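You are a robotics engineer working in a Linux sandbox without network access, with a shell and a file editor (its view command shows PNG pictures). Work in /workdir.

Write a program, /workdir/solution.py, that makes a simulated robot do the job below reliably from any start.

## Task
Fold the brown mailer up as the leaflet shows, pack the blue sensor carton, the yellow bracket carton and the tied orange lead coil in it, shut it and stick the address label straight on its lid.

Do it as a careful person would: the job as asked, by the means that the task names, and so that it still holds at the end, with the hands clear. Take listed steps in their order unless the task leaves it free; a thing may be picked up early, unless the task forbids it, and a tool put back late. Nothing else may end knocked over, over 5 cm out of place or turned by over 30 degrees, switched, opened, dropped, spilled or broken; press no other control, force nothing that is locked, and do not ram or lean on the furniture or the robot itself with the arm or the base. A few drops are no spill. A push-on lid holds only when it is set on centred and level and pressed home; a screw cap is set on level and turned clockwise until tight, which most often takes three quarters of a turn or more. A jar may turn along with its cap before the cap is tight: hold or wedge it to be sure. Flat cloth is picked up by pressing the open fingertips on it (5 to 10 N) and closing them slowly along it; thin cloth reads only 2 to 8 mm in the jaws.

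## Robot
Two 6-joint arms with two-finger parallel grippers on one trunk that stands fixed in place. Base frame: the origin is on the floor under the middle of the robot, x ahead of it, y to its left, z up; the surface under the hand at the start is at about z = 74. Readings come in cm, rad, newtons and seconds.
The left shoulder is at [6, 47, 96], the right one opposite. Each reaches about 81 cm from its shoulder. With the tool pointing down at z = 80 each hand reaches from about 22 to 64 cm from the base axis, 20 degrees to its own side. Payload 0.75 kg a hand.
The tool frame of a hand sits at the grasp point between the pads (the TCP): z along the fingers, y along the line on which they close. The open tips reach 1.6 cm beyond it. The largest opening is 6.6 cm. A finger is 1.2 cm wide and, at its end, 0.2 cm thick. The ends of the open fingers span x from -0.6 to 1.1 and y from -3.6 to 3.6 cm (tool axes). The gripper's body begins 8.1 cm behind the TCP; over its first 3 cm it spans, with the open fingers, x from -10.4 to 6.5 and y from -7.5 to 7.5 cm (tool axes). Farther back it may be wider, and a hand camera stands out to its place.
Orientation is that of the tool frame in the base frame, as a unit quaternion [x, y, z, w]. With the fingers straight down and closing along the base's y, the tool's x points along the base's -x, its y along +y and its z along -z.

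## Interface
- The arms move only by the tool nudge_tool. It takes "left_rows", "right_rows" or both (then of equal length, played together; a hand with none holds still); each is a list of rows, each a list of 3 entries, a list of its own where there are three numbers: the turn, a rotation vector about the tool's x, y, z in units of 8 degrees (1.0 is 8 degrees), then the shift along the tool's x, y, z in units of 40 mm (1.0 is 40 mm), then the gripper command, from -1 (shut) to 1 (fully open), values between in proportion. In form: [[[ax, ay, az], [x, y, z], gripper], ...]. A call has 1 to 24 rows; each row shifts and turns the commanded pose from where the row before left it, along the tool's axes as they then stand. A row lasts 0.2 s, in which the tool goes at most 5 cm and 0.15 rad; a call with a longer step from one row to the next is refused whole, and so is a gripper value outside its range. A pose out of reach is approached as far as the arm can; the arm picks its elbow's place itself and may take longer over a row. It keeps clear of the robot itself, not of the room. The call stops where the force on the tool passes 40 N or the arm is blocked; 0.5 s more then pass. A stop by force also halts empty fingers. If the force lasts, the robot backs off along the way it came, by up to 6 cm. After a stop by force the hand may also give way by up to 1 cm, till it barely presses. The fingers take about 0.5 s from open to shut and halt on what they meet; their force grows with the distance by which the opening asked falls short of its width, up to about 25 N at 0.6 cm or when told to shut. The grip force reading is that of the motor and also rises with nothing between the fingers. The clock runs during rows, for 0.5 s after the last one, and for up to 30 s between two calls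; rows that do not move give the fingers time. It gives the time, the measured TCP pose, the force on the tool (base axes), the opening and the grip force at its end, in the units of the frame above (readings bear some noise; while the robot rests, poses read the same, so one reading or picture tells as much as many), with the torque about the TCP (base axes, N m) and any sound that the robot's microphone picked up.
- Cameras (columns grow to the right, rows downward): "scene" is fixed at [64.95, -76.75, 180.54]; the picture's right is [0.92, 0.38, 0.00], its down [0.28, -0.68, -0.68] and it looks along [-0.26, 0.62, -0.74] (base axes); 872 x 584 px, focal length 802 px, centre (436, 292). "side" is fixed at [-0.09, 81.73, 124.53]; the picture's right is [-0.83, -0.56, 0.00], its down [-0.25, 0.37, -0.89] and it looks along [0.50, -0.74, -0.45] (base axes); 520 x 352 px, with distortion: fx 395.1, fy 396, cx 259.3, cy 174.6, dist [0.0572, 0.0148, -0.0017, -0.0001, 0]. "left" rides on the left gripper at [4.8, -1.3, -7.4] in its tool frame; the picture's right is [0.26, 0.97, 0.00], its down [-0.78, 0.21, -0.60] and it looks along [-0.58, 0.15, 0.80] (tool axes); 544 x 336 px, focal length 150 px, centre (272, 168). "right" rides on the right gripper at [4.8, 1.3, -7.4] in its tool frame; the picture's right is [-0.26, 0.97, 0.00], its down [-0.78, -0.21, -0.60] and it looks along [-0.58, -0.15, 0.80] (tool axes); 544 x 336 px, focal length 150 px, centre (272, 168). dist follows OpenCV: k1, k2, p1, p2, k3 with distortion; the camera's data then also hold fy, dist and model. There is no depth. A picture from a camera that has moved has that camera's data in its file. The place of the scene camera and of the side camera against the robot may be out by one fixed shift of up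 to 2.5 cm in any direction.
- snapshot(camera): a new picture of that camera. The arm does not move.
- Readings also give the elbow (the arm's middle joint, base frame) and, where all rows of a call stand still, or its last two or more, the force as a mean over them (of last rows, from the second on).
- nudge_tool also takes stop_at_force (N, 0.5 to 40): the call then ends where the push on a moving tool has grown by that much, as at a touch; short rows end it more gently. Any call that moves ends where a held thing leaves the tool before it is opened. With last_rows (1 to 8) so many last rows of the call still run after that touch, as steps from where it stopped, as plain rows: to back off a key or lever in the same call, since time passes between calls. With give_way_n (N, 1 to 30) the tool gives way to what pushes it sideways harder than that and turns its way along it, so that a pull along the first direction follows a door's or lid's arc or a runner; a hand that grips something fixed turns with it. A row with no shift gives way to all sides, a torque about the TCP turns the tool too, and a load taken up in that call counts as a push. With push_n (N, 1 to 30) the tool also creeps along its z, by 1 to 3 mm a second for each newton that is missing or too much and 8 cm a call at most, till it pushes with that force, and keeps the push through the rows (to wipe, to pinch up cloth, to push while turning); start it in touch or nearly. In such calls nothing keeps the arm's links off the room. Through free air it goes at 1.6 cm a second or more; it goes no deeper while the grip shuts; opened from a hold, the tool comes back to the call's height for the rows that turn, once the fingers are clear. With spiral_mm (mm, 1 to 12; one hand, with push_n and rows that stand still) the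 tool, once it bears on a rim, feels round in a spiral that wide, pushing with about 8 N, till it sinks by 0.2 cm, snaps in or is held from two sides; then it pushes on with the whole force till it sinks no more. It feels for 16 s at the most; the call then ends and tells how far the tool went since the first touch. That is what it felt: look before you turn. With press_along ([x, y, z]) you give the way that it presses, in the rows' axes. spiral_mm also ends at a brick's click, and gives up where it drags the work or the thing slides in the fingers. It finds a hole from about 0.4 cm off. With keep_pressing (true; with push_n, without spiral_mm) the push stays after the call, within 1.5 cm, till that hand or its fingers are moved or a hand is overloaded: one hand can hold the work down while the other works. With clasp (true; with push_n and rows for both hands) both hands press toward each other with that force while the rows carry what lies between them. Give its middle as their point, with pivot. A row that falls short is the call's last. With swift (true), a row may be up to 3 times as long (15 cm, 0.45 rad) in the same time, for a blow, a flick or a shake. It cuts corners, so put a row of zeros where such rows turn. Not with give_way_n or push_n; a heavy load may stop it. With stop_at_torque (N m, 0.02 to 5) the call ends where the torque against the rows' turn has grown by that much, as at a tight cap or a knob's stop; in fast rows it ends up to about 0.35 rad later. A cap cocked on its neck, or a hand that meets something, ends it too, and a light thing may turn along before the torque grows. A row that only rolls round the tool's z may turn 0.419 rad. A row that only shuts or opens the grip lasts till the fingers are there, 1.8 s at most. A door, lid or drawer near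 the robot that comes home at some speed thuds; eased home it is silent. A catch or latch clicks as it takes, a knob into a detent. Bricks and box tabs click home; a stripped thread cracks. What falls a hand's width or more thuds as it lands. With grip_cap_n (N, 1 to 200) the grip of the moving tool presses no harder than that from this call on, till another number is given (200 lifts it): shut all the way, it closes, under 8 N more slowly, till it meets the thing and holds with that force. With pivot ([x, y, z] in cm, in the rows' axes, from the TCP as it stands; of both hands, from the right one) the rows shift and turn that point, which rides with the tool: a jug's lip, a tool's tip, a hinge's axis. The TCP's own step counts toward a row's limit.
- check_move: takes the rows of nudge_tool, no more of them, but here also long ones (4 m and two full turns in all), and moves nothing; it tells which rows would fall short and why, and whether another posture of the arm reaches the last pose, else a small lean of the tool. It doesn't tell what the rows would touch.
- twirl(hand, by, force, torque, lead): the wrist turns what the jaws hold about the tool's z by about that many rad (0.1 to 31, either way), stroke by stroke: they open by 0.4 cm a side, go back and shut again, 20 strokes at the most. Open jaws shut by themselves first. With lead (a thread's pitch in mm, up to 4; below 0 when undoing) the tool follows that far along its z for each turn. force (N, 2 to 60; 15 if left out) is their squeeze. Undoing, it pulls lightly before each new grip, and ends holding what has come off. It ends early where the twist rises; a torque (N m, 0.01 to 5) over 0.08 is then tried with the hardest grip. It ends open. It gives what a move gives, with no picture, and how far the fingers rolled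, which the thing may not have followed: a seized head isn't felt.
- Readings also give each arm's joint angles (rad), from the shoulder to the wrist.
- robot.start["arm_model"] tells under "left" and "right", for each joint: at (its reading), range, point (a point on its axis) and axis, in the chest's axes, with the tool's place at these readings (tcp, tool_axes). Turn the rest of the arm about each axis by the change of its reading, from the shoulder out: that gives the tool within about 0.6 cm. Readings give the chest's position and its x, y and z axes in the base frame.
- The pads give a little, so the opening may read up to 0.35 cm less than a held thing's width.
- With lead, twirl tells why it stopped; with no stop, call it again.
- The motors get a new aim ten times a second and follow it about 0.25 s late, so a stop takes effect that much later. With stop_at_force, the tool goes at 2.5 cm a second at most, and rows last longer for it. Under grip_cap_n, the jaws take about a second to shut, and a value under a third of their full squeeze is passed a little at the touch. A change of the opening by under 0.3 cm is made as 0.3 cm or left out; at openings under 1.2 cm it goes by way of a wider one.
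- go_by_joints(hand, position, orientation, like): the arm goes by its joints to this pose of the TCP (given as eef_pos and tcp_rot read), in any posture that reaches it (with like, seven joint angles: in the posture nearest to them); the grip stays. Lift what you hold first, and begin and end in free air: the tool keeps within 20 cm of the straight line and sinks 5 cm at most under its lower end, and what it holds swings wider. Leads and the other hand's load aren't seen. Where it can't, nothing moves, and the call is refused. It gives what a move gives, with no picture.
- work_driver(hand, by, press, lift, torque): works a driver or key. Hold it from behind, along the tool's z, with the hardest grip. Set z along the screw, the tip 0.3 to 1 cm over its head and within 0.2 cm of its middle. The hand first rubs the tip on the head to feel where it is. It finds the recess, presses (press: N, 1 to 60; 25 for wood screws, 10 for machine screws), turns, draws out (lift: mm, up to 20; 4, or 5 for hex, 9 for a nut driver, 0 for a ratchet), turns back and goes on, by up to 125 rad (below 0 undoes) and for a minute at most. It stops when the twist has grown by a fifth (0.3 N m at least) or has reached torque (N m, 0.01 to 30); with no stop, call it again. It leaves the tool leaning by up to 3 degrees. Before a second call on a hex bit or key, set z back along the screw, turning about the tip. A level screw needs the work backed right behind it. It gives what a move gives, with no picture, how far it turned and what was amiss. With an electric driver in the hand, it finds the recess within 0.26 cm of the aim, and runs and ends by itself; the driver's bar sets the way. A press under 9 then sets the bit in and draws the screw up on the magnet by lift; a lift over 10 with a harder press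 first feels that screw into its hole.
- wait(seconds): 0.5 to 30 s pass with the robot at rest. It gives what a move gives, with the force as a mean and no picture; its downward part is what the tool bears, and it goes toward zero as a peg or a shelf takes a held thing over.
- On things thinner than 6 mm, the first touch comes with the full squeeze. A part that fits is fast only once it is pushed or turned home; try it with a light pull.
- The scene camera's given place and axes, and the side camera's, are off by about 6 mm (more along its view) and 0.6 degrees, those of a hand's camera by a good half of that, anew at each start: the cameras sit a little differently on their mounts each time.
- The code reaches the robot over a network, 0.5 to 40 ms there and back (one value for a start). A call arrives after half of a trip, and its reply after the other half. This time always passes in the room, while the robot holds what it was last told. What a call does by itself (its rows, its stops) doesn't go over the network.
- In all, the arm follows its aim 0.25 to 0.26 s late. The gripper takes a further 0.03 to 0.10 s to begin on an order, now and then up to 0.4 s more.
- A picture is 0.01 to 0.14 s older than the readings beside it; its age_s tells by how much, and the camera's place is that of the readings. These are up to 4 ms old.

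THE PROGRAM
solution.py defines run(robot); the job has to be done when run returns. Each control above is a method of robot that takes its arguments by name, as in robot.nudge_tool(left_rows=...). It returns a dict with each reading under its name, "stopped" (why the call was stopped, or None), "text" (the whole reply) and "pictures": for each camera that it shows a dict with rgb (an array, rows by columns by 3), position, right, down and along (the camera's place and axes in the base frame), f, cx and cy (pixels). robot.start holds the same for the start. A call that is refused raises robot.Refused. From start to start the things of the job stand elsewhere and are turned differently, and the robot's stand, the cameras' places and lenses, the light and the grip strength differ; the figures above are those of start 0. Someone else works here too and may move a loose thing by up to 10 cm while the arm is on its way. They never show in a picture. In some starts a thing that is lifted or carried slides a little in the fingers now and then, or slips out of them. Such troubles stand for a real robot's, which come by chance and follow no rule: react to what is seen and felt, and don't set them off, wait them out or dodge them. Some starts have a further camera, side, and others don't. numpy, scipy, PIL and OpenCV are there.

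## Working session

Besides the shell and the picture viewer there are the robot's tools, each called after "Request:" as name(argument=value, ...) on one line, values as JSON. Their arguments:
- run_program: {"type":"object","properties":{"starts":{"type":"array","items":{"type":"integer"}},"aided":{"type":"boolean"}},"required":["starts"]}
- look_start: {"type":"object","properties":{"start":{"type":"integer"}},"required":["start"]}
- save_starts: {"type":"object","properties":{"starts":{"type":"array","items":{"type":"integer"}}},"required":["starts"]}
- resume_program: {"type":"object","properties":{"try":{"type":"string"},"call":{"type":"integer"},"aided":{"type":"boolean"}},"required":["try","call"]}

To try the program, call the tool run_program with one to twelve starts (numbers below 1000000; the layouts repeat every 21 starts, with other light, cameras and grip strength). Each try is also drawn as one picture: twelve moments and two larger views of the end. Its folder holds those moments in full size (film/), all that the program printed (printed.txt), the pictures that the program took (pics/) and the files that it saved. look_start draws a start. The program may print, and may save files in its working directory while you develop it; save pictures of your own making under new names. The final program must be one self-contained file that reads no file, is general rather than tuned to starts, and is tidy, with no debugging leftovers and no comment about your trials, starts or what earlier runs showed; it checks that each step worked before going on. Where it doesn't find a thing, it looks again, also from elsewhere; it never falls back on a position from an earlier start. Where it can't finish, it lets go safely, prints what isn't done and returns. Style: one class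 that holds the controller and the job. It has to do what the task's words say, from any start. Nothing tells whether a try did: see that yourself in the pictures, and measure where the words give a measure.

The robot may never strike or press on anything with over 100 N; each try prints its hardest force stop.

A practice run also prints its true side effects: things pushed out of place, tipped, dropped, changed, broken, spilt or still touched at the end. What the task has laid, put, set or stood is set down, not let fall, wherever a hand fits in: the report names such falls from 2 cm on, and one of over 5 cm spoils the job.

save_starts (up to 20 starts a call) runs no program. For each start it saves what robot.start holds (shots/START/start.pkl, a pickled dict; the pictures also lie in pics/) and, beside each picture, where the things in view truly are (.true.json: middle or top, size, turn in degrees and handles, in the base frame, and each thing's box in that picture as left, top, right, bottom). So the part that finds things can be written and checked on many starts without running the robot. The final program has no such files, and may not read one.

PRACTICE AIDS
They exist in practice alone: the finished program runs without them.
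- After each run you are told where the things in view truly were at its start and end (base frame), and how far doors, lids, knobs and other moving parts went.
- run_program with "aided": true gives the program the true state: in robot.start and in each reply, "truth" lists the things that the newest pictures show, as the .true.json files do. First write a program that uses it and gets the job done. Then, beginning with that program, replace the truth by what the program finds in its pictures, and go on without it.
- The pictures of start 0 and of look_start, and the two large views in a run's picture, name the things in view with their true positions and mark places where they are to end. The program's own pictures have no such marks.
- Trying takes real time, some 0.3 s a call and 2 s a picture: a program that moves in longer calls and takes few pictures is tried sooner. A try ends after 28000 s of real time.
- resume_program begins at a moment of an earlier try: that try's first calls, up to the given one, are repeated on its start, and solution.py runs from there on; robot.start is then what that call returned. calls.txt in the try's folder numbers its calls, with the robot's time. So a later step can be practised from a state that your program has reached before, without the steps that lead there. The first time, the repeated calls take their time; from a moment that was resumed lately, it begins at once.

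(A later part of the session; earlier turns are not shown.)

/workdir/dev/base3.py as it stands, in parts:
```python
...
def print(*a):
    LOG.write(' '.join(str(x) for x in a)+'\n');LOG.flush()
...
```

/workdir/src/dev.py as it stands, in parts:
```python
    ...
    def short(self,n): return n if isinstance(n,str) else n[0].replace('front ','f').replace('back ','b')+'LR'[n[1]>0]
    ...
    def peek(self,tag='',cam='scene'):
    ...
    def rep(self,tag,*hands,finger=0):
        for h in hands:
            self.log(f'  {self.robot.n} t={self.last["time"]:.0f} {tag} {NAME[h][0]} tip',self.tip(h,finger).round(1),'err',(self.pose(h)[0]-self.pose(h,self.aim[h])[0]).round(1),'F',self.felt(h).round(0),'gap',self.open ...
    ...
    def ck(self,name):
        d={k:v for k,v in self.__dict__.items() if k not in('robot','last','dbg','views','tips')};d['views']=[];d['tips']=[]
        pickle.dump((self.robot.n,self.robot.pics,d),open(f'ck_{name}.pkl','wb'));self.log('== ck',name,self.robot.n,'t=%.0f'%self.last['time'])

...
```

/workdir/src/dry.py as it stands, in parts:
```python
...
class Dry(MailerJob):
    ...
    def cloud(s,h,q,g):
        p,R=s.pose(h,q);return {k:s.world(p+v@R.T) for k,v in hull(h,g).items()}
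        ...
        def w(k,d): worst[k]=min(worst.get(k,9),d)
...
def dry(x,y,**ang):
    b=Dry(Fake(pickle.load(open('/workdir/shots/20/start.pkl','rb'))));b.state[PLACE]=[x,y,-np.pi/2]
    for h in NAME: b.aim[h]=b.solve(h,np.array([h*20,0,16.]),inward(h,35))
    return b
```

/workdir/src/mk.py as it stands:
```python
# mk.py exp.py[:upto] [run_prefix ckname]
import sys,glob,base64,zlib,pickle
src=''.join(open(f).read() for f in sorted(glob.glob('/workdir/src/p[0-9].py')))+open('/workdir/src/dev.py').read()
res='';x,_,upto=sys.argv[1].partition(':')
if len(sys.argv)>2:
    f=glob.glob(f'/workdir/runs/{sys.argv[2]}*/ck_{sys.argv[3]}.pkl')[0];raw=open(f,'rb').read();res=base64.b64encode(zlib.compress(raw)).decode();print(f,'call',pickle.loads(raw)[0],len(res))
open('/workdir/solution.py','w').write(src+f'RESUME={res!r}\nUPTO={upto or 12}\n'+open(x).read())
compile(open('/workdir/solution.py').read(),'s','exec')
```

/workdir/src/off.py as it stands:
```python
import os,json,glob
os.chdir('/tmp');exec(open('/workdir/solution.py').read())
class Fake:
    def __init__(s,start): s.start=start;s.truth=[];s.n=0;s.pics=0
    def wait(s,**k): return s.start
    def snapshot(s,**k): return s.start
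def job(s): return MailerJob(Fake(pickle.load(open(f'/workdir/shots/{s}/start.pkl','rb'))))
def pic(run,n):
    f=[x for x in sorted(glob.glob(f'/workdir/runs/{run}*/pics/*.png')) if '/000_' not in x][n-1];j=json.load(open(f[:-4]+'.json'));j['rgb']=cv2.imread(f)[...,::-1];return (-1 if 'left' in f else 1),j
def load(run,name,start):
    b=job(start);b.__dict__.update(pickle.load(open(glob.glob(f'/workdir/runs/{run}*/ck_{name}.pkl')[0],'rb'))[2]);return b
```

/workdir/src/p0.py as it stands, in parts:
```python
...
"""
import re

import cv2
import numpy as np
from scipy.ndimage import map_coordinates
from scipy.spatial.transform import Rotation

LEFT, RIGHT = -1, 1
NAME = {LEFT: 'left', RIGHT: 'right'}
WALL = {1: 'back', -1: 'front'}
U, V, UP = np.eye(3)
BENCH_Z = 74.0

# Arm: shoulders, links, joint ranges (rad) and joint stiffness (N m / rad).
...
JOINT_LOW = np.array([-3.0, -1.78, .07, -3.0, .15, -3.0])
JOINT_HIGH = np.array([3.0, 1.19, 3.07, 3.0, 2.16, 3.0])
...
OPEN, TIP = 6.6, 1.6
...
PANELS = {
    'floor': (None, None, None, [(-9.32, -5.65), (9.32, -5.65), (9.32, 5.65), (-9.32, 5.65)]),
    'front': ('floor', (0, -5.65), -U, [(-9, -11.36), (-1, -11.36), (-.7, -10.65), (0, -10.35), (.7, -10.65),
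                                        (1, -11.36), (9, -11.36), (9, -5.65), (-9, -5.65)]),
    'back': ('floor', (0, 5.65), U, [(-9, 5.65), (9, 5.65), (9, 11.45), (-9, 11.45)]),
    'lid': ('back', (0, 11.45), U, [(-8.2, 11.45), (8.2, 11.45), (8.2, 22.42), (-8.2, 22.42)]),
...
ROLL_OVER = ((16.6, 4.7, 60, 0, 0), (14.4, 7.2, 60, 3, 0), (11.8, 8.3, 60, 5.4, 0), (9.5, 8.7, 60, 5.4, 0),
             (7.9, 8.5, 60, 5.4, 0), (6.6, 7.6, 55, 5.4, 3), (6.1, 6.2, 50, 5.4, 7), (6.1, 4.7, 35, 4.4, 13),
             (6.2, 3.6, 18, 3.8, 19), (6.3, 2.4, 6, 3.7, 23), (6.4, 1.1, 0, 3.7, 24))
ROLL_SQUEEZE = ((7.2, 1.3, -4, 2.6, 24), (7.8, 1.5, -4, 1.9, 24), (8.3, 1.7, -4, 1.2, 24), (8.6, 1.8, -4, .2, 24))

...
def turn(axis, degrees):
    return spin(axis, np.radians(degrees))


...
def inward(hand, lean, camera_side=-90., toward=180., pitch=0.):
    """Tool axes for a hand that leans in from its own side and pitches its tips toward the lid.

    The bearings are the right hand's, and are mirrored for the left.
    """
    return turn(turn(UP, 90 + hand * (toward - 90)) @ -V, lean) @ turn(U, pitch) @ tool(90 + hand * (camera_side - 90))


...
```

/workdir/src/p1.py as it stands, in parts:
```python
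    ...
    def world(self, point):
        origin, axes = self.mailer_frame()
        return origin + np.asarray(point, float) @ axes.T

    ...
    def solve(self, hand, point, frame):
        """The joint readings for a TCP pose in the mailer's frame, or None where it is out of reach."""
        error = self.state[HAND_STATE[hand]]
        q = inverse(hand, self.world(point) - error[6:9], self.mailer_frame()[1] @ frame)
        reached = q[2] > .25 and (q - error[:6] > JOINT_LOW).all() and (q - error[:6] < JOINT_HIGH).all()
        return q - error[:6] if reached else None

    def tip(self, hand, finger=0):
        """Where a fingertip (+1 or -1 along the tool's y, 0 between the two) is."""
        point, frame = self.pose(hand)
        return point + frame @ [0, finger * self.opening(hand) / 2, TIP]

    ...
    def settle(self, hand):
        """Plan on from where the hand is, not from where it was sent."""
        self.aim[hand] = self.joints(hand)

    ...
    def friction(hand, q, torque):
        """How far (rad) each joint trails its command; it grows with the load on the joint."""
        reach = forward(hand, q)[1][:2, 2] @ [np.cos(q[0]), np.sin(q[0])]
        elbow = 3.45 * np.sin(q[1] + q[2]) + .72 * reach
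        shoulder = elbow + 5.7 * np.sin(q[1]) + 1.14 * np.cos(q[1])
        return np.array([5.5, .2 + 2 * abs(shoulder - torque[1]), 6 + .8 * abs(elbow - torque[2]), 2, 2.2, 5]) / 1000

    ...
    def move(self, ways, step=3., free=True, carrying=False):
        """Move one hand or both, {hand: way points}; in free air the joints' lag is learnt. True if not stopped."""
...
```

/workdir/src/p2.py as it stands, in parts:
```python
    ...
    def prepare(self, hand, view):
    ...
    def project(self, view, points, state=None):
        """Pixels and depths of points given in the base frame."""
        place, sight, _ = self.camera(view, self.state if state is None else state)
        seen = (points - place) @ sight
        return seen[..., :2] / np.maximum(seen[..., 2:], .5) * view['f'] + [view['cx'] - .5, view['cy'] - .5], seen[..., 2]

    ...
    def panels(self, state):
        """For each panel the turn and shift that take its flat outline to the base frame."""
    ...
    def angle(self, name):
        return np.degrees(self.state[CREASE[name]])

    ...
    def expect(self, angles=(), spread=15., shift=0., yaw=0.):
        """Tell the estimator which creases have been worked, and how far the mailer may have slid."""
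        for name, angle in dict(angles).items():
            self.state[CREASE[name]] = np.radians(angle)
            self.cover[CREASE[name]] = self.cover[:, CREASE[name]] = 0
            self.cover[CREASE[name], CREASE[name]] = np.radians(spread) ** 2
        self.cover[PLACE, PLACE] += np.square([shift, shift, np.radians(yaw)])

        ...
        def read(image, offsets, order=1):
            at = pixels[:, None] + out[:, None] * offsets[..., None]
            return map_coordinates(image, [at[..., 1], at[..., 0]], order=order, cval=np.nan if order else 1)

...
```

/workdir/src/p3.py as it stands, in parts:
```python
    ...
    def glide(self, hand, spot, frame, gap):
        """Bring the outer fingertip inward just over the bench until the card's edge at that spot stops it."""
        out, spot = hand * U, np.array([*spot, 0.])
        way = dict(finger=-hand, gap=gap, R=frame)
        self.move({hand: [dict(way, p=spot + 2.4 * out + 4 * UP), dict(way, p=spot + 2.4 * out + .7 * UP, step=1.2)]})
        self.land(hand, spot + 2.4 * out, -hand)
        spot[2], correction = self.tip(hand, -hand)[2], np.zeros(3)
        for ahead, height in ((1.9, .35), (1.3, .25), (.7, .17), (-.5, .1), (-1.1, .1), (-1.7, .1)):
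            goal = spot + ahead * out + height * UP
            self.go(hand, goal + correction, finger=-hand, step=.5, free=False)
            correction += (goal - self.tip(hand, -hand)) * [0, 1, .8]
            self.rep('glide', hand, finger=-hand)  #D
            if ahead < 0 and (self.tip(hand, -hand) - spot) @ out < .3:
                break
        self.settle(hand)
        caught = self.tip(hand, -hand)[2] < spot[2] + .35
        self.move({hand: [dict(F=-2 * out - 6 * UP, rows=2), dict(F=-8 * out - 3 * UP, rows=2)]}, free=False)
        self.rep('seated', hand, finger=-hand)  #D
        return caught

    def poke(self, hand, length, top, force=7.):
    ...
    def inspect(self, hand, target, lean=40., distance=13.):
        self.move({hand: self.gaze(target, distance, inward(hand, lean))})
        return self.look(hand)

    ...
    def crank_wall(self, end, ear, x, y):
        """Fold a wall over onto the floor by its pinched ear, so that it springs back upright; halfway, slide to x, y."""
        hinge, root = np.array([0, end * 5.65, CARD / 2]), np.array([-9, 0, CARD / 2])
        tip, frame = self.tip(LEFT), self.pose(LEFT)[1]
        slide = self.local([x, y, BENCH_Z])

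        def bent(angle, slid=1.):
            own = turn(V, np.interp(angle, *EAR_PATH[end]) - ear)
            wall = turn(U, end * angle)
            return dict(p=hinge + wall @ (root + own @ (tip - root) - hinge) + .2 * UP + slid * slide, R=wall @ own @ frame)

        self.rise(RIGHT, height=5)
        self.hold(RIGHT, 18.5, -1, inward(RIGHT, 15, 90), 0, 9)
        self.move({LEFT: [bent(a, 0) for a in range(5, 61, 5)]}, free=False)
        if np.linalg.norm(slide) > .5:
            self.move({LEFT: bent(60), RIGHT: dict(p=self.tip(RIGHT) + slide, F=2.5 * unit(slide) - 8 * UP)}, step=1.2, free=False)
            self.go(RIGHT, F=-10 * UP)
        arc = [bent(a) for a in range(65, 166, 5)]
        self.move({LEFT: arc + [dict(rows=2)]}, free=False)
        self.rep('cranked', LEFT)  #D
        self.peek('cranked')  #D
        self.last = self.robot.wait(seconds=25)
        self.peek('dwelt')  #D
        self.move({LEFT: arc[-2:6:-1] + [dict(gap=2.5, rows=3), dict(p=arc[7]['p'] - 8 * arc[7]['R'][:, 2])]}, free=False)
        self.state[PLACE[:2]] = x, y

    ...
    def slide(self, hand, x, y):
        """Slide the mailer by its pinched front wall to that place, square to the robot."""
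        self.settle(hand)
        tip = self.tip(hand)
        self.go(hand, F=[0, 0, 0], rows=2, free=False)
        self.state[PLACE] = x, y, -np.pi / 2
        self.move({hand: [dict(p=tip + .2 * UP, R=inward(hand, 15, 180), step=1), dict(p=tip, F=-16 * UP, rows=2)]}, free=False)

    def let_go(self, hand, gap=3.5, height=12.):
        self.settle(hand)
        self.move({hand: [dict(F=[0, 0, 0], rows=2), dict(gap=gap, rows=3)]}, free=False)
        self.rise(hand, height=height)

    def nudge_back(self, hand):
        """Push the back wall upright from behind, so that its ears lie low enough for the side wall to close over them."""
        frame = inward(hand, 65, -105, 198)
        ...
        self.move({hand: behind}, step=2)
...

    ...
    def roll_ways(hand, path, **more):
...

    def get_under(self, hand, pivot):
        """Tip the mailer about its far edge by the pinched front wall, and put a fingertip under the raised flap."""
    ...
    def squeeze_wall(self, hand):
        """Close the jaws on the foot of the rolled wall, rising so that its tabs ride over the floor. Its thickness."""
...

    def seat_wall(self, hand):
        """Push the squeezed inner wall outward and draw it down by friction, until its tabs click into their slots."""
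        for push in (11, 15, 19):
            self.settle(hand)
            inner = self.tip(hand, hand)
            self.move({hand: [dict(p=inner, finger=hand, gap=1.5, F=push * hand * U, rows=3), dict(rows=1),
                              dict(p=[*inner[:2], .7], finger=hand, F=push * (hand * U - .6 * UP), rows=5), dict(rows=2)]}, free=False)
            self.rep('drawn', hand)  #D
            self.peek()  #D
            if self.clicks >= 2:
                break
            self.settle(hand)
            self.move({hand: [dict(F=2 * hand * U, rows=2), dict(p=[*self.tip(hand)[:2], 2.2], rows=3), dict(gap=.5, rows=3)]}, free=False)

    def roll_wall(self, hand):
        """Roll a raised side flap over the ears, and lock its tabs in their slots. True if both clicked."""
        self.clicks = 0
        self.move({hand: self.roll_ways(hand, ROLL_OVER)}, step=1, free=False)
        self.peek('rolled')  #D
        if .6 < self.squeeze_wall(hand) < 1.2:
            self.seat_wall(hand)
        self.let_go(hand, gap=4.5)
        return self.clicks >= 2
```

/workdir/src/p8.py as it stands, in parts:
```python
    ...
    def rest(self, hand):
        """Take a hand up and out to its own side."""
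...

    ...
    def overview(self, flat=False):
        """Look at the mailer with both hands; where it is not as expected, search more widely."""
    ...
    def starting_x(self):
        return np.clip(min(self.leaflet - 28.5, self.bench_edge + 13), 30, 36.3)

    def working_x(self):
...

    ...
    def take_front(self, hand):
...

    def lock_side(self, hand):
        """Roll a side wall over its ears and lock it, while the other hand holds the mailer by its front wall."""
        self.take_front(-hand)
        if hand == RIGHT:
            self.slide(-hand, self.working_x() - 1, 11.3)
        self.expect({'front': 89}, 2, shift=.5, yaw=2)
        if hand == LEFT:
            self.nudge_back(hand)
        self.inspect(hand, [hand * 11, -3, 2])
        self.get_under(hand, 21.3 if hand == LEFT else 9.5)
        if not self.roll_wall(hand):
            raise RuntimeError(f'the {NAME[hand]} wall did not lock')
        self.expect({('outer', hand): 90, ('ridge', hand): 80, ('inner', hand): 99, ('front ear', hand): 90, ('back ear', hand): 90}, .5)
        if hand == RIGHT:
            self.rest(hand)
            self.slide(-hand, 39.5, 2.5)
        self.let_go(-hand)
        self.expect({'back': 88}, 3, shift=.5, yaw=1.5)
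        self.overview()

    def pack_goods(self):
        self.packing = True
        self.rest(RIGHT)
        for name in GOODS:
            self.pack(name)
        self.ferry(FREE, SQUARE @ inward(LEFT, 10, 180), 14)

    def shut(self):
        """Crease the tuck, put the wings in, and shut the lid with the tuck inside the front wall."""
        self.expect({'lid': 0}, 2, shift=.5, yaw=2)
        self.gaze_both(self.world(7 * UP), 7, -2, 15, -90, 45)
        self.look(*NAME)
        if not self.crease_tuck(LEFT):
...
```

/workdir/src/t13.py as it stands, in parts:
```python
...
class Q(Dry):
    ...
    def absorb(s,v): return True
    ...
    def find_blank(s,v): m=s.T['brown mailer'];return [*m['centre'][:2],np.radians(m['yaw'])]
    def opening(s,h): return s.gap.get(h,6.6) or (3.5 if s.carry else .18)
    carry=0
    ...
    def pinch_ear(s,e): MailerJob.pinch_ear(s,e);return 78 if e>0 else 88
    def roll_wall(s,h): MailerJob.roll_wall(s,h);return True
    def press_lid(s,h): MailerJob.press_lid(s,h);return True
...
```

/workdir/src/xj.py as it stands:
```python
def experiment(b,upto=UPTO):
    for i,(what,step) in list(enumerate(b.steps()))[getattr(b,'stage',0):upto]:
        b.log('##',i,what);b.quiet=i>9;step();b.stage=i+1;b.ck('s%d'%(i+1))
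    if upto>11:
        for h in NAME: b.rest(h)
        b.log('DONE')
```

```bash
cd /workdir; python3 sheet.py 070_start0 left 1 3 120,60,420,230 28,0 >/dev/null; ls runs/070_start0/pics | grep png | tr '\n' ' ' | cut -c1-300; grep -h -A1 -E " top r" runs/053_start20/log.txt | tail -2 | cut -c100-300
```

```text
000_left.png 000_right.png 000_scene.png 000_side.png 002_left.png 003_right.png 006_left.png 007_right.png 009_left.png 010_right.png 013_left.png 014_right.png 016_left.png 017_right.png 020_left.png 021_right.png 026_left.png 029_left.png 035_left.png 047_left.png 051_left.png 054_left.png 055_ri

arL=90 outerL=90(90) ridgeL=82(80) innerL=97(99) fearR=90(90) bearR=90 outerR=90(90) ridgeR=82(70) innerR=97(108)
```

View /workdir/v/s.png

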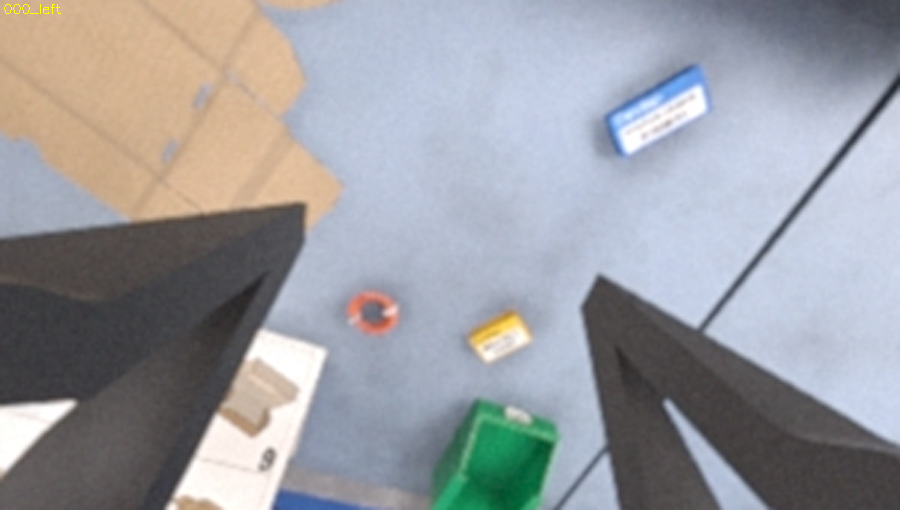

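```bash
cd /workdir; cat > /tmp/rect.py <<'E'
exec(open('/workdir/src/off.py').read())
b=load('070_start0','s3',0)
fs=sorted(glob.glob('/workdir/runs/070_start0/pics/*.png'));out=[]
for f in fs:
    n=int(f.split('/')[-1][:3])
    if 92<n<112 and 'scene' not in f:
        j=json.load(open(f[:-4]+'.json'));j['rgb']=cv2.imread(f)[...,::-1];h=-1 if 'left' in f else 1
        v=b.prepare(h,j)
        if not b.absorb(v): continue
        G=np.mgrid[7:-7:-.04,6:12:.04];P=np.dstack([h*G[1],G[0],0*G[0]+.3]);px=b.project(v,b.world(P))[0].astype('f4')
        im=cv2.remap(np.ascontiguousarray(j['rgb'][...,::-1]),px[...,0],px[...,1],cv2.INTER_CUBIC)
        for u in (8,9,10): im[:8,int((u-6)/.04)]=(0,0,255);im[170:180,int((u-6)/.04)]=(0,0,255)
        out.append(im);print(f[-14:])
cv2.imwrite('/workdir/v/s.png',cv2.resize(np.hstack(out),None,fx=1.5,fy=1.5))
E
python3 /tmp/rect.py
```

```text
s/103_left.png
/104_right.png
```

View /workdir/v/s.png

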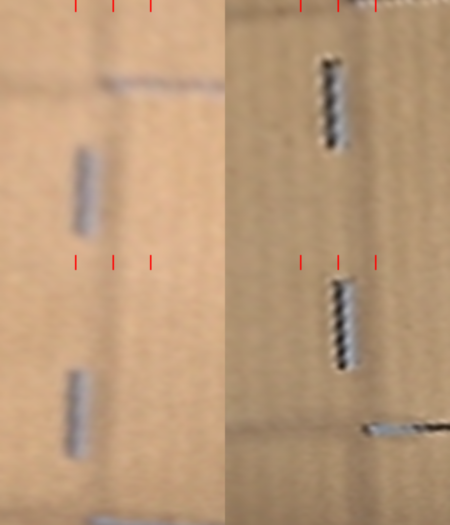

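```bash
cd /workdir/src; cat > /tmp/t16.py <<'E'
exec(open('/workdir/src/dry.py').read())
import itertools
def trees(b):
    pts={}
    for n,(F,sh) in b.panels(b.state).items():
        O=np.array(PANELS[n][3],'f4');G=np.mgrid[O[:,0].min():O[:,0].max()+.01:.4,O[:,1].min():O[:,1].max()+.01:.4].reshape(2,-1).T
        G=G[[cv2.pointPolygonTest(O,(float(a),float(c)),False)>=0 for a,c in G]];pts[n]=cKDTree(G@F[:,:2].T+sh)
    return pts
for hand,(x,y) in ((LEFT,(42,6)),(RIGHT,(41,11.3))):
    b=dry(x,y);b.expect({'front':90,'back':87,**{(e,s):90 for e in('front ear','back ear') for s in NAME}})
    for s in ([LEFT] if hand==LEFT else NAME): b.expect({('outer',s):90,('ridge',s):80,('inner',s):100})
    T=trees(b);res=[]
    for vs in (-.3,-1.5):
      R=inward(hand,-4,pitch=24);q=b.solve(hand,np.array([hand*8.6,vs,1.8])-R@[0,hand*.45,TIP],R);other=cKDTree(np.vstack(list(b.cloud(hand,q,.9).values())))
      for L,side,tw,v in itertools.product((40,50,58,66),(-90,-120,-150,180,150,120,90,0),(180,170,160,150),(1.5,2.5,3.5)):
        R=inward(-hand,L,side,tw);q=b.solve(-hand,np.array([hand*9.2,v,6.3])-R@[0,0,TIP],R)
        if q is None: continue
        C=b.cloud(-hand,q,0);w={'hand':min(other.query(P)[0].min() for P in C.values())-.5,'lim':np.minimum(q-JOINT_LOW,JOINT_HIGH-q).min()*6}
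        for n,t in T.items():
            w[b.short(n)]=min(t.query(P)[0].min() for k,P in C.items() if k!='finger' or n in('lid','back','front') or n[0]=='wing')-.3
        k=min(w,key=w.get);res.append((round(w[k],1),k,vs,L,side,tw,v,np.degrees(q).round().astype(int).tolist()))
    print(hand)
    for L in (40,50,58,66):
        for r in sorted([r for r in res if r[3]==L],reverse=True)[:3]: print(r)
E
python3 /tmp/t16.py
```

```text
-1
(np.float64(-0.4), 'hand', -0.3, 40, 150, 160, 2.5, [56, 68, 31, 14, 42, 169])
(np.float64(-0.4), 'hand', -0.3, 40, 150, 160, 1.5, [56, 65, 37, 14, 40, 169])
(np.float64(-0.4), 'hand', -0.3, 40, 120, 160, 2.5, [56, 68, 31, 14, 42, -161])
(np.float64(-0.3), 'hand', -1.5, 50, 180, 180, 1.5, [51, 68, 36, 46, 43, 115])
(np.float64(-0.3), 'hand', -1.5, 50, 150, 180, 1.5, [51, 68, 36, 46, 43, 145])
(np.float64(-0.3), 'hand', -1.5, 50, 150, 170, 3.5, [51, 67, 39, 40, 35, 146])
(np.float64(-0.2), 'lid', -1.5, 58, 120, 180, 1.5, [50, 66, 45, 65, 37, 156])
(np.float64(-0.3), 'hand', -0.3, 58, -120, 170, 3.5, [51, 64, 49, 65, 27, 31])
(np.float64(-0.3), 'hand', -1.5, 58, 150, 180, 1.5, [50, 66, 45, 65, 37, 126])
(np.float64(-0.1), 'lid', -1.5, 66, 90, 180, 1.5, [49, 66, 50, 85, 37, 167])
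(np.float64(-0.1), 'hand', -0.3, 66, 90, 180, 1.5, [49, 66, 50, 85, 37, 167])
(np.float64(-0.2), 'lid', -0.3, 66, 90, 170, 3.5, [50, 65, 54, 93, 27, 154])
1
(np.float64(-0.4), 'hand', -0.3, 40, 180, 180, 3.5, [-39, 43, 82, -51, 40, -93])
(np.float64(-0.4), 'hand', -0.3, 40, 180, 180, 2.5, [-40, 42, 84, -53, 39, -92])
(np.float64(-0.4), 'hand', -0.3, 40, 180, 170, 3.5, [-41, 40, 87, -53, 30, -89])
(np.float64(-0.2), 'hand', -1.5, 50, 150, 180, 2.5, [-37, 42, 89, -74, 39, -100])
(np.float64(-0.3), 'hand', -0.3, 50, 180, 180, 3.5, [-36, 44, 87, -73, 40, -71])
(np.float64(-0.3), 'hand', -0.3, 50, 0, 180, 3.5, [-36, 44, 87, -73, 40, 109])
(np.float64(-0.2), 'lid', -0.3, 58, 120, 180, 3.5, [-35, 45, 90, -87, 44, -117])
(np.float64(-0.2), 'lid', -1.5, 58, 150, 180, 3.5, [-35, 45, 90, -87, 44, -87])
(np.float64(-0.2), 'lid', -1.5, 58, 120, 180, 1.5, [-36, 43, 94, -91, 43, -113])
(np.float64(-0.1), 'lid', -1.5, 66, 90, 180, 1.5, [-35, 46, 96, -102, 50, -132])
(np.float64(-0.1), 'hand', -0.3, 66, 90, 180, 1.5, [-35, 46, 96, -102, 50, -132])
(np.float64(-0.2), 'wingL', -0.3, 66, 120, 180, 3.5, [-33, 48, 91, -98, 51, -105])
```

```bash
cd /workdir/src; cat > xa.py <<'E'
def experiment(b):
    hand=LEFT
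    b.take_front(-hand);b.expect({'front': 89}, 2, shift=.5, yaw=2);b.nudge_back(hand);b.inspect(hand, [hand * 11, -3, 2]);b.get_under(hand, 21.3)
    b.move({hand: b.roll_ways(hand, ROLL_OVER)}, step=1, free=False);b.peek('rolled');b.squeeze_wall(hand);b.ck('sq')
    b.settle(hand);tip=b.tip(hand)
    for lean in (-8,-12,-16,-20,-10,0,-12):
        b.move({hand:[dict(p=tip,R=inward(hand,lean,pitch=24),gap=0,F=-6*UP,rows=3),dict(rows=1)]},free=False);b.rep(lean,hand,-hand);b.peek()
        if b.clicks: break
E
python3 mk.py xa.py 070_start19 s7
```

```text
/workdir/runs/070_start19/ck_s7.pkl call 252 28780
```

Request:
resume_program(try="070_start19", call=252, aided=true)

```text
start 19: the program ran to its end; ended at 505 s after 34 calls; force stops 0; side effects: pk box front is still touched; pk box left side is still touched; pk box left inner is still touched; picture: runs/071_start19/film.png
truly, at the start (base frame, cm): brown mailer middle [42.2, -5.2, 74.1], turned 49.0 degrees; blue sensor carton middle [68.8, 41.1, 74.9], turned 21.0 degrees; brown mailer inside top [41.9, -4.9, 74.3], turned 49.0 degrees; yellow bracket carton middle [67.5, 26.2, 74.9], turned -79.0 degrees; tied orange lead coil middle [46.2, 22.8, 74.8], turned -129.0 degrees; address label middle [42.8, -34.0, 81.5], turned -102.0 degrees; brown mailer left outer wall middle [34.2, -14.4, 74.1], turned to -0.0 degrees (shut 90.0, open 0.0); brown mailer left back ear middle [28.3, -8.3, 74.1], turned to 0.0 degrees (shut 90.0, open 0.0); brown mailer left wall top middle [32.1, -16.9, 74.1], turned to 0.0 degrees (shut 90.0, open 0.0); brown mailer left inner wall middle [30.0, -19.3, 74.1], turned to 0.0 degrees (shut 90.0, open 0.0); brown mailer back wall middle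 [35.8, 0.4, 74.1], turned to -0.0 degrees (shut 90.0, open 0.0); brown mailer left front ear middle [41.1, -19.4, 74.1], turned to -0.0 degrees (shut 90.0, open 0.0); brown mailer left lid wing middle [22.6, -1.8, 74.1], turned to 0.0 degrees (shut 90.0, open 0.0); brown mailer front wall middle [48.7, -10.8, 74.1], turned to 0.0 degrees (shut 90.0, open 0.0); brown mailer lid middle [29.4, 5.9, 74.1], turned to -0.0 degrees (shut 90.0, open 0.0); brown mailer right back ear middle [43.4, 9.0, 74.1], turned to 0.0 degrees (shut 90.0, open 0.0)
truly, at the end (base frame, cm): brown mailer middle [41.4, 5.8, 74.8], turned -92.0 degrees; blue sensor carton middle [51.7, 47.9, 74.9], turned 69.0 degrees; brown mailer inside top [41.8, 5.7, 75.0], turned -92.0 degrees; yellow bracket carton middle [40.8, 47.7, 74.9], turned 70.0 degrees; tied orange lead coil middle [46.0, 57.1, 74.8], turned 2.0 degrees; address label middle [42.8, -34.0, 81.5], turned -102.0 degrees; brown mailer left outer wall middle [41.5, 14.9, 78.1], turned to 90.5 degrees (shut 90.0, open 0.0); brown mailer left inner wall middle [41.4, 14.3, 78.4], turned to 118.8 degrees (shut 90.0, open 0.0); brown mailer left front ear middle [38.4, 14.7, 77.7], turned to 89.9 degrees (shut 90.0, open 0.0); brown mailer left wall top middle [41.3, 14.5, 81.1], turned to 60.8 degrees (shut 90.0, open 0.0); brown mailer left back ear middle [45.0, 14.5, 78.5], turned to 90.0 degrees (shut 90.0, open 0.0); brown mailer right front ear middle [37.9, -3.4, 77.0], turned to 85.5 degrees (shut 90.0, open 0.0); brown mailer front wall middle [35.6, 5.8, 77.4], turned to 91.5 degrees (shut 90.0, open 0.0); brown mailer right back ear middle [44.5, -3.6, 77.8], turned to 86.4 degrees (shut 90.0, open 0.0); brown mailer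 right outer wall middle [41.1, -6.5, 74.5], turned to 2.6 degrees (shut 90.0, open 0.0); brown mailer back wall middle [47.3, 5.5, 78.1], turned to 81.6 degrees (shut 90.0, open 0.0)
truly, parts that move: brown mailer left outer wall turns from 90 (shut) to 0 (open) degrees: -0 at the start, -0 to 90.6 on the way, 90.5 at the end; brown mailer left back ear turns from 90 (shut) to 0 (open) degrees: 0 at the start, -76.7 to 145.3 on the way, 90 at the end; brown mailer left wall top turns from 90 (shut) to 0 (open) degrees: 0 at the start, -0.4 to 60.8 on the way, 60.8 at the end; brown mailer left inner wall turns from 90 (shut) to 0 (open) degrees: 0 at the start, 0 to 123.9 on the way, 118.8 at the end; brown mailer back wall turns from 90 (shut) to 0 (open) degrees: -0 at the start, -0.1 to 143.2 on the way, 81.6 at the end; brown mailer left front ear turns from 90 (shut) to 0 (open) degrees: -0 at the start, -42.1 to 154 on the way, 89.9 at the end; brown mailer left lid wing turns from 90 (shut) to 0 (open) degrees: 0 at the start, 0 to 0.2 on the way, 0.1 at the end; brown mailer front wall turns from 90 (shut) to 0 (open) degrees: 0 at the start, 0 to 91.6 on the way, 91.5 at the end
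```

```bash
cd /workdir; ./L 150 | sed -E 's/(f|b)ear[LR]=[0-9()-]+ ?//g'
```

```text
/workdir/runs/071_start19
  255 t=466 front pinch r tip [ 5.3 -6.   3.1] err [ 0.3 -0.1 -0.3] F [-2.  2. 13.] gap 0.23 33.0
 look pic59 l ok 220 0.25 [ 41.5   6.1 -90.4] err [0.3 0.3 0.6] front=87(89) back=78(75) 
 #263 pic60 under TRUE [41.6, 5.6] -91.0 tilt 8 front=84 back=75 ridgeR=2
 #267 pic61 rolled TRUE [41.7, 5.3] -92.0  front=88 back=76 outerL=89 ridgeL=45 innerL=103 
  268 t=491 squeezed l tip [-8.  -0.3  2. ] err [ 0.6 -0.   0.1] F [-2. -1.  2.] gap 1.54 24.5
 #269 pic62  TRUE [41.5, 5.5] -91.0  front=88 back=78 outerL=90 ridgeL=52 innerL=119 
  271 t=495 squeezed l tip [-8.7 -0.6  1.9] err [ 0.1 -0.3 -0.8] F [ 1.  1. -9.] gap 0.95 20.1
 #272 pic63  TRUE [41.3, 5.9] -90.0 tilt 5 front=92 back=79 outerL=90 ridgeL=54 innerL=124 outerR=2
== ck sq 272 t=495
  273 t=496 -8 l tip [-8.7 -0.4  1.7] err [-0.   0.2 -0.3] F [-4. -2.  5.] gap 0.89 32.8
  273 t=496 -8 r tip [ 5.  -5.9  3.2] err [-0.  -0.   0.1] F [-1.  0. 13.] gap 0.23 33.1
 #274 pic64  TRUE [41.4, 5.8] -91.0 tilt 4 front=92 back=80 outerL=90 ridgeL=57 innerL=122 outerR=2
  275 t=498 -12 l tip [-8.7 -0.2  1.9] err [-0.   0.4 -0. ] F [-7. -3.  6.] gap 1.06 33.2
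  275 t=498 -12 r tip [ 5.1 -5.8  3.3] err [0.1 0.1 0.1] F [ 2. -1. 16.] gap 0.23 33.1
 #276 pic65  TRUE [41.5, 5.8] -92.0 tilt 5 front=92 back=81 outerL=90 ridgeL=59 innerL=121 outerR=2
  277 t=499 -16 l tip [-8.8 -0.   1.9] err [-0.2  0.6 -0.1] F [-9. -4.  8.] gap 1.43 33.3
  277 t=499 -16 r tip [ 5.1 -5.8  3.3] err [0.1 0.2 0.1] F [ 1.  0. 14.] gap 0.21 33.1
 #278 pic66  TRUE [41.5, 5.7] -92.0 tilt 4 front=92 back=81 outerL=90 ridgeL=60 innerL=120 outerR=2
  279 t=500 -20 l tip [-8.9  0.   1.9] err [-0.3  0.6  0. ] F [-9. -4.  7.] gap 1.73 33.4
  279 t=500 -20 r tip [ 5.2 -5.7  3.3] err [0.1 0.2 0.1] F [ 2. -2. 16.] gap 0.21 33.5
 #280 pic67  TRUE [41.5, 5.7] -92.0 tilt 4 front=92 back=81 outerL=90 ridgeL=61 innerL=119 outerR=3
  281 t=502 -10 l tip [-8.7 -0.5  1.6] err [-0.1  0.1 -0.3] F [ 2.  2. -0.] gap 0.93 32.9
  281 t=502 -10 r tip [ 5.2 -5.9  3.2] err [0.1 0.1 0.1] F [ 2. -1. 14.] gap 0.21 33.2
 #282 pic68  TRUE [41.2, 5.9] -90.0 tilt 3 front=92 back=82 outerL=90 ridgeL=59 innerL=120 outerR=2
  283 t=504 0 l tip [-8.7 -1.   1. ] err [-0.  -0.4 -0.9] F [ 5.  3. -4.] gap 0.82 29.5
  283 t=504 0 r tip [ 5.  -6.   3.1] err [ 0.  -0.  -0.1] F [-3.  1. 12.] gap 0.23 32.8
 #284 pic69  TRUE [41.0, 6.0] -89.0 tilt 2 front=91 back=82 outerL=90 ridgeL=59 innerL=120 
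  285 t=505 -12 l tip [-8.6 -0.2  1.8] err [-0.   0.4 -0.1] F [-7. -4.  5.] gap 1.04 33.4
  285 t=505 -12 r tip [ 5.1 -5.9  3.2] err [0.1 0.  0.1] F [ 4. -1. 16.] gap 0.21 33.3
 #286 pic70  TRUE [41.4, 5.8] -92.0 tilt 4 front=92 back=82 outerL=90 ridgeL=61 innerL=119 outerR=3
end t=505 calls 286
```

```bash
cd /workdir; for s in 0 15 19; do grep -h -E "glide|seated|land l tip \[-1[5-7]" runs/070_start$s/log.txt | awk '{s=$0; sub(/.*tip /,"",s); sub(/ F .*/,"",s); gsub(/ +/," ",s); printf "%s %s | ", substr($3,1,1), s; if($3=="seated") print ""}'; done
```

```text
l [-16.4 8. 0. ] err [0. 0.2 0.4] | g [-16. 7.9 0.3] err [-0.1 0.1 -0. ] | g [-15.4 8.1 0.2] err [-0.1 0.2 -0.1] | g [-14.7 7.8 0.2] err [-0. 0.2 -0.1] | g [-14.1 7.9 0. ] err [-0.5 0.2 -0.2] | s [-14. 7.9 -0. ] err [ 0.1 0. -0. ] | 
l [-16.3 -7.8 -0.1] err [0. 0.1 0.3] | g [-15.9 -7.7 0.4] err [-0. 0.2 0.1] | g [-15.3 -7.8 0.1] err [-0.1 0.3 0. ] | g [-14.9 -7.9 0.1] err [-0.2 0.3 0. ] | g [-14. -7.9 -0.1] err [-0.5 0.3 -0.1] | s [-14. -7.8 -0.1] err [0.1 0. 0. ] | 
l [-16.4 7.9 -0. ] err [ 0. -0. 0.4] | g [-16.1 7.9 0.2] err [-0.2 0. -0.1] | g [-15.5 7.9 0.2] err [-0.1 0. -0.1] | g [-15. 7.9 0.1] err [-0.3 0. -0.1] | g [-13.9 7.9 -0. ] err [-0.4 0.1 -0.2] | s [-13.9 8. -0. ] err [ 0.1 -0. -0. ] | 
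l [-16.4 -7.8 -0. ] err [0. 0.1 0.4] | g [-16. -7.9 0.3] err [-0.1 0. -0.1] | g [-15.5 -7.9 0.2] err [-0.2 0.1 -0.1] | g [-14.8 -7.8 0.2] err [-0.1 0.2 -0. ] | g [-13.7 -7.9 0.1] err [-0.2 0.2 -0. ] | s [-13.6 -7.9 0. ] err [ 0.1 -0. -0.1] | 
l [-16.4 7.9 -0.1] err [-0. 0.1 0.3] | g [-16. 8.1 0.3] err [-0.1 0.2 -0. ] | g [-15.4 7.7 0. ] err [-0.1 0.1 -0.2] | g [-14.7 7.9 0.1] err [-0. 0.1 -0.2] | g [-13.9 8. 0. ] err [-0.4 0.2 -0.2] | s [-13.7 8. -0.1] err [ 0.3 0. -0.1] | 
l [-16.2 -7.7 -0.1] err [0.2 0.2 0.3] | g [-15.9 -7.7 0.3] err [0. 0.2 0. ] | g [-15.2 -7.8 0.3] err [0. 0.2 0.2] | g [-14.6 -7.9 0.1] err [0. 0.2 0.1] | g [-13.9 -7.9 -0.1] err [-0.3 0.2 0. ] | s [-13.8 -7.9 -0.1] err [ 0.1 -0.1 -0. ] | 
```

```bash
cd /workdir/src; cat > /tmp/t17.py <<'E'
exec(open('/tmp/t16.py').read().split('for hand,(x,y)')[0])
hand=LEFT
for back in (75,92):
  b=dry(43.8,5.5);b.expect({'front':90,'back':back,**{(e,s):86 for e in('front ear','back ear') for s in NAME}});T=trees(b);res=[]
  for L,side,tw in itertools.product((55,65,72),(-90,-105,-120,-135,-150),(198,205,212,220)):
    R=inward(hand,L,side,tw);w={}
    for u in ((17,13,10,8) if back<80 else (8,)):
        p=np.array([hand*u,5.65,.15])+turn(U,back-90)@[0,3 if back<80 else .8,4.3]
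        q=b.solve(hand,p-R@[0,0,TIP],R)
        if q is None: w['x']=-9;break
        C=b.cloud(hand,q,0);w['lim']=min(w.get('lim',9),np.minimum(q-JOINT_LOW,JOINT_HIGH-q).min()*8,(q[2]-.3)*8);w['table']=min(P[:,2].min() for P in C.values())-74.3
        for n,t in T.items():
            if n!='back': w[b.short(n)]=min(w.get(b.short(n),9),min(t.query(P)[0].min() for k,P in C.items())-.15+(n[0]=='back ear')*.5)
    k=min(w,key=w.get);res.append((float(round(w[k],1)),k,L,side,tw))
  print(back,sorted(res,reverse=True)[:12],[r for r in res if r[2:]==(65,-105,198)])
E
python3 /tmp/t17.py
```

```text
75 [(0.2, 'table', 65, -105, 198), (0.1, 'wingL', 55, -105, 198), (0.1, 'wingL', 55, -120, 198), (-0.0, 'wingL', 55, -90, 198), (-0.0, 'wingL', 55, -105, 205), (-0.0, 'wingL', 55, -135, 205), (-0.0, 'wingL', 55, -150, 198), (0.0, 'lim', 55, -90, 205), (0.0, 'lim', 55, -150, 205), (-0.1, 'wingL', 55, -120, 205), (-0.1, 'wingL', 55, -135, 198), (-0.1, 'table', 65, -90, 198)] [(0.2, 'table', 65, -105, 198)]
92 [(0.4, 'wingL', 65, -90, 205), (0.4, 'lid', 65, -105, 205), (0.3, 'lid', 65, -105, 198), (0.2, 'wingL', 65, -90, 198), (0.2, 'wingL', 55, -105, 212), (0.2, 'wingL', 55, -120, 212), (0.1, 'wingL', 55, -90, 212), (0.1, 'wingL', 55, -105, 198), (0.1, 'wingL', 55, -135, 212), (0.1, 'wingL', 55, -150, 212), (0.0, 'wingL', 55, -90, 198), (0.0, 'wingL', 55, -120, 205)] [(0.3, 'lid', 65, -105, 198)]
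```

```bash
cd /workdir/src; python3 - <<'E'
import re
def sub(f,a,b,n=1):
    s=open(f).read();assert s.count(a)>=1,(f,a);open(f,'w').write(s.replace(a,b) if n==0 else s.replace(a,b,n))
def fn(f,name,new):
    s=open(f).read();m=re.search(r'    (@staticmethod\n    )?def '+name+r'\(.*?(?=\n    def |\n    @static|\n    # ---|\Z)',s,re.S);assert m,name
    open(f,'w').write(s[:m.start()]+new.strip('\n')+'\n'*bool(new.strip())+s[m.end()+(not new.strip()):])
open('ed.py','w').write('''import re
def sub(f,a,b,n=1):
    s=open(f).read();assert s.count(a)>=1,(f,a);open(f,'w').write(s.replace(a,b) if n==0 else s.replace(a,b,n))
def fn(f,name,new):
    s=open(f).read();m=re.search(r'    (@staticmethod\\n    )?def '+name+r'\\(.*?(?=\\n    def |\\n    @static|\\n    # ---|\\Z)',s,re.S);assert m,name
    open(f,'w').write(s[:m.start()]+new.strip('\\n')+'\\n'*bool(new.strip())+s[m.end()+(not new.strip()):])
''')
sub('p3.py',"((1.9, .35), (1.3, .25), (.7, .17), (-.5, .1), (-1.1, .1), (-1.7, .1))","((1.9, .3), (1.3, .17), (.7, .07), (-.5, .02), (-1.1, .02), (-1.7, .02))")
sub('p3.py',"""        caught = self.tip(hand, -hand)[2] < spot[2] + .35
""","""        stopped = self.tip(hand, -hand)
""")
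sub('p3.py',"        return caught\n","        return stopped[2] < spot[2] + .35 and (stopped - self.tip(hand, -hand)) @ out < 1.2\n")
sub('p3.py',"""        self.move({LEFT: arc + [dict(rows=2)]}, free=False)
""","""        home = dict(p=bent(165 + 12 * (end > 0))['p'], F=-8 * UP * (end > 0), rows=4)
        self.move({LEFT: arc + [home, dict(rows=2)]}, free=False)
""")
sub('p3.py',"self.move({LEFT: arc[-2:6:-1] + [","self.move({LEFT: [dict(arc[-1], F=[0, 0, 0], rows=2)] + arc[-2:6:-1] + [")
fn('p3.py','nudge_back','''
    def pull_back(self, hand):
        """Pinch a folded back ear and pull the wall upright by it, so that the side wall can close over the ear."""
        def bent(angle, up=0., **way):
            tilt = turn(U, angle - 90)
            frame = tilt @ inward(hand, 0, 90, pitch=32)
            return dict(way, p=5.65 * V + tilt @ [hand * 9, -2.7, 3.3] - up * frame[:, 2], R=frame)

        start = self.angle('back')
        self.move({hand: [dict(p=[hand * 14, -4, 13], R=bent(start)['R'], gap=4), bent(start, 5), bent(start, step=1)]})
        self.move({hand: [dict(gap=0, rows=3), dict(rows=2), bent(96, F=-6 * UP, rows=5), dict(rows=10)]}, free=False)
        self.rep('pulled', hand)  #D
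        self.peek()  #D
        self.move({hand: [bent(90, F=[0, 0, 0], rows=2), dict(gap=3, rows=3), bent(90, 5), dict(p=[hand * 14, -4, 13])]}, free=False)
        self.expect({'back': 86}, 5, shift=.3, yaw=1.5)
''')
fn('p3.py','seat_wall','''
    def draw_wall(self, hand, push):
        """Push the squeezed inner wall outward, against the other hand's hold, and draw it down by friction."""
        self.settle(hand)
        inner, hold = self.tip(hand, hand), self.force[-hand]
        self.move({hand: [dict(p=inner, finger=hand, gap=1.5, F=push * hand * U, rows=3), dict(rows=1),
                          dict(p=[*inner[:2], .7], finger=hand, F=push * (hand * U - .7 * UP), rows=5), dict(rows=2)],
                   -hand: [dict(F=hold - .6 * push * hand * U, rows=3), dict(rows=8)]}, free=False)
        self.rep('drawn', hand)  #D
        self.peek()  #D
        self.settle(hand)
        self.move({hand: dict(F=2 * hand * U, rows=3), -hand: dict(F=hold, rows=3)}, free=False)

    def press_ridge(self, hand, u):
        """Press on the top of a rolled wall that stands at u."""
        self.move({hand: [dict(p=[u, -.3, 2.5], gap=2.2, F=[0, 0, 0], rows=2), dict(p=[u, -.3, 7.6], step=1.3), dict(gap=0, rows=3),
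                          dict(p=[u, -.3, 6], step=.6), dict(F=-18 * UP, rows=3), dict(rows=3)]}, free=False)
        self.rep('ridge', hand)  #D
        self.peek()  #D
''')
fn('p3.py','roll_wall','''
    def roll_wall(self, hand, path):
        """Roll a side flap over the ears, and work it down until its tabs click into their slots. Its thickness."""
        self.move({hand: self.roll_ways(hand, path)}, step=1, free=False)
        self.peek('rolled')  #D
        thickness, u = self.squeeze_wall(hand), self.tip(hand)[0]
        if .6 < thickness < 1.2 and not self.clicks:
            self.draw_wall(hand, 16)
            if not self.clicks:
                self.move({hand: [dict(p=[u, -.3, 2.2], F=[0, 0, 0], rows=3), dict(gap=0, rows=3), dict(rows=1)]}, free=False)
                self.draw_wall(hand, 21)
            if not self.clicks:
                self.press_ridge(hand, u - .15 * hand)
        self.let_go(hand, gap=4.5)
        return thickness
''')
sub('p0.py',"ROLL_SQUEEZE =","ROLL_AGAIN = ((19, 11, 45, 5.4, 0), (17, 8.6, 60, 5.4, 0)) + ROLL_OVER[2:]\nROLL_SQUEEZE =")
fn('p8.py','lock_side','''
    def lock_side(self, hand):
        """Roll a side wall over its ears and lock it, while the other hand holds the mailer by its front wall."""
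        flap, raised, self.clicks = [(part, hand) for part in ('outer', 'ridge', 'inner')], False, 0
        for _ in range(4):
            self.take_front(-hand)
            self.slide(-hand, *((self.working_x() - 1, 11.3) if hand == RIGHT else (self.working_x() + .5, 6)))
            self.expect({'front': 89}, 2, shift=.5, yaw=2)
            self.inspect(hand, [hand * 11, -3, 2])
            for _ in range(2):
                if hand == LEFT and self.angle('back') < 85:
                    self.pull_back(hand)
                    self.inspect(hand, [hand * 11, -3, 2])
            if not raised:
                self.get_under(hand, 21.3 if hand == LEFT else 9.5)
            raised |= self.roll_wall(hand, ROLL_AGAIN if raised else ROLL_OVER) > .6
            if self.clicks:
                break
            self.let_go(-hand)
            self.expect(zip(flap, np.multiply(raised, (60, 45, 75))), 5 + 15 * raised, shift=1, yaw=3)
            self.expect({wall: self.angle(wall) - 2 for wall in WALL.values()}, 5)
            self.overview()
        else:
            raise RuntimeError(f'the {NAME[hand]} wall did not lock')
        self.expect({**dict(zip(flap, (90, 80, 99))), ('front ear', hand): 90, ('back ear', hand): 90}, .5)
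        if hand == RIGHT:
            self.rest(hand)
            self.slide(-hand, 39.5, 2.5)
        self.let_go(-hand)
        self.expect({'back': 88}, 3, shift=.5, yaw=1.5)
        self.overview()
''')
sub('p8.py',"self.bench_edge + 13), 30, 36.3)","max(self.bench_edge + 9, 32)), 30, 36.3)")
E
sed -i 's/def roll_wall(s,h): MailerJob.roll_wall(s,h);return True/def roll_wall(s,h,p): s.carry=2;MailerJob.roll_wall(s,h,p);s.clicks=2;s.carry=0;return .9/; s/(3.5 if s.carry else .18)/(.18,3.5,.9)[s.carry]/' t13.py
python3 mk.py xj.py; python3 t13.py "range(21)" | grep -E "FAIL|unreach"; python3 t13.py "[0,19]" 3-8 | cut -c1-200 | sed -E 's/move:34<//; s/<<lambda>:[0-9]+//'
```

```text
crank_wall:738<raise_wall:1405 {'l cam wingL': 0.2}
crank_wall:743<raise_wall:1405 {'l cam wingL': 0.2}
fold_ear:758<fold_ears:1426 {'l rail wingL': 0.5}
fold_ear:762<fold_ears:1426 {'r rail block': 0.3}
fold_ear:755<fold_ears:1426 {'r rail block': 0.4}
fold_ear:758<fold_ears:1426 {'r rail table': 0.6}
fold_ear:762<fold_ears:1426 {'r rail block': 0.3}
gaze_both:1314<overview:1357 {'r rail block': 0.5}
roll_wall:858<roll_wall:28 {'l d405 lid': 0.6, 'l d405 tuck': 0.5, 'l limit5': 0.3}
rise:619<let_go:786 {'l finger front': 0.3}
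get_under:818<lock_side:1455 {'r rail block': 0.3}
roll_wall:858<roll_wall:28 {'r d405 lid': 0.1, 'r d405 tuck': -0.0, 'r d405 wingR': 0.2}
squeeze_wall:829<roll_wall:860 {'r d405 lid': 0.2, 'r d405 tuck': 0.2, 'r d405 wingR': 0.2}
let_go:785<roll_wall:868 {'r d405 lid': 0.2, 'r d405 tuck': 0.2, 'r d405 wingR': 0.5}
rise:619<let_go:786 {'r d405 lid': 0.2, 'r d405 tuck': 0.2, 'r d405 wingR': 0.5, 'r finger front': 0.3}
0 21.0 62 o[42 48] drag drag drag b[40  8] y[41  3] o[39 -2] (55, 0)
hold:607<raise_wall:1400 {'r limit2': 0.6}
go:358<land:20 {'r limit2': 0.5}
go:358<hold:610 {'r limit2': 0.5}
poke:656<pinch_ear:706 {'r limit2': 0.5}
poke:656<pinch_ear:706 {'r limit2': 0.5}
poke:658<pinch_ear:706 {'r limit2': 0.5}
pinch_ear:713<pinch_ear:27 {'l limit2': 0.6}
rise:619<crank_wall:730 {'r limit2': 0.5}
crank_wall:738<raise_wall:1405 {'l cam wingL': 0.2}
crank_wall:743<raise_wall:1405 {'l cam wingL': 0.2}
fold_ear:758<fold_ears:1426 {'l rail wingL': 0.5}
fold_ear:762<fold_ears:1426 {'r rail block': 0.3}
fold_ear:755<fold_ears:1426 {'r rail block': 0.4}
fold_ear:758<fold_ears:1426 {'r rail table': 0.6}
fold_ear:762<fold_ears:1426 {'r rail block': 0.3}
gaze_both:1314<overview:1357 {'r rail block': 0.5}
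roll_wall:858<roll_wall:28 {'l d405 lid': 0.6, 'l d405 tuck': 0.5, 'l limit5': 0.3}
rise:619<let_go:786 {'l finger front': 0.3}
get_under:818<lock_side:1455 {'r rail block': 0.3}
roll_wall:858<roll_wall:28 {'r d405 lid': 0.1, 'r d405 tuck': -0.0, 'r d405 wingR': 0.2}
squeeze_wall:829<roll_wall:860 {'r d405 lid': 0.2, 'r d405 tuck': 0.2, 'r d405 wingR': 0.2}
let_go:785<roll_wall:868 {'r d405 lid': 0.2, 'r d405 tuck': 0.2, 'r d405 wingR': 0.5}
rise:619<let_go:786 {'r d405 lid': 0.2, 'r d405 tuck': 0.2, 'r d405 wingR': 0.5, 'r finger front': 0.3}
19 28.0 73 b[40 48] y[43 58] o[34 55] drag drag drag b[40  8] y[41  3] o[39 -2] (55, 0)
```

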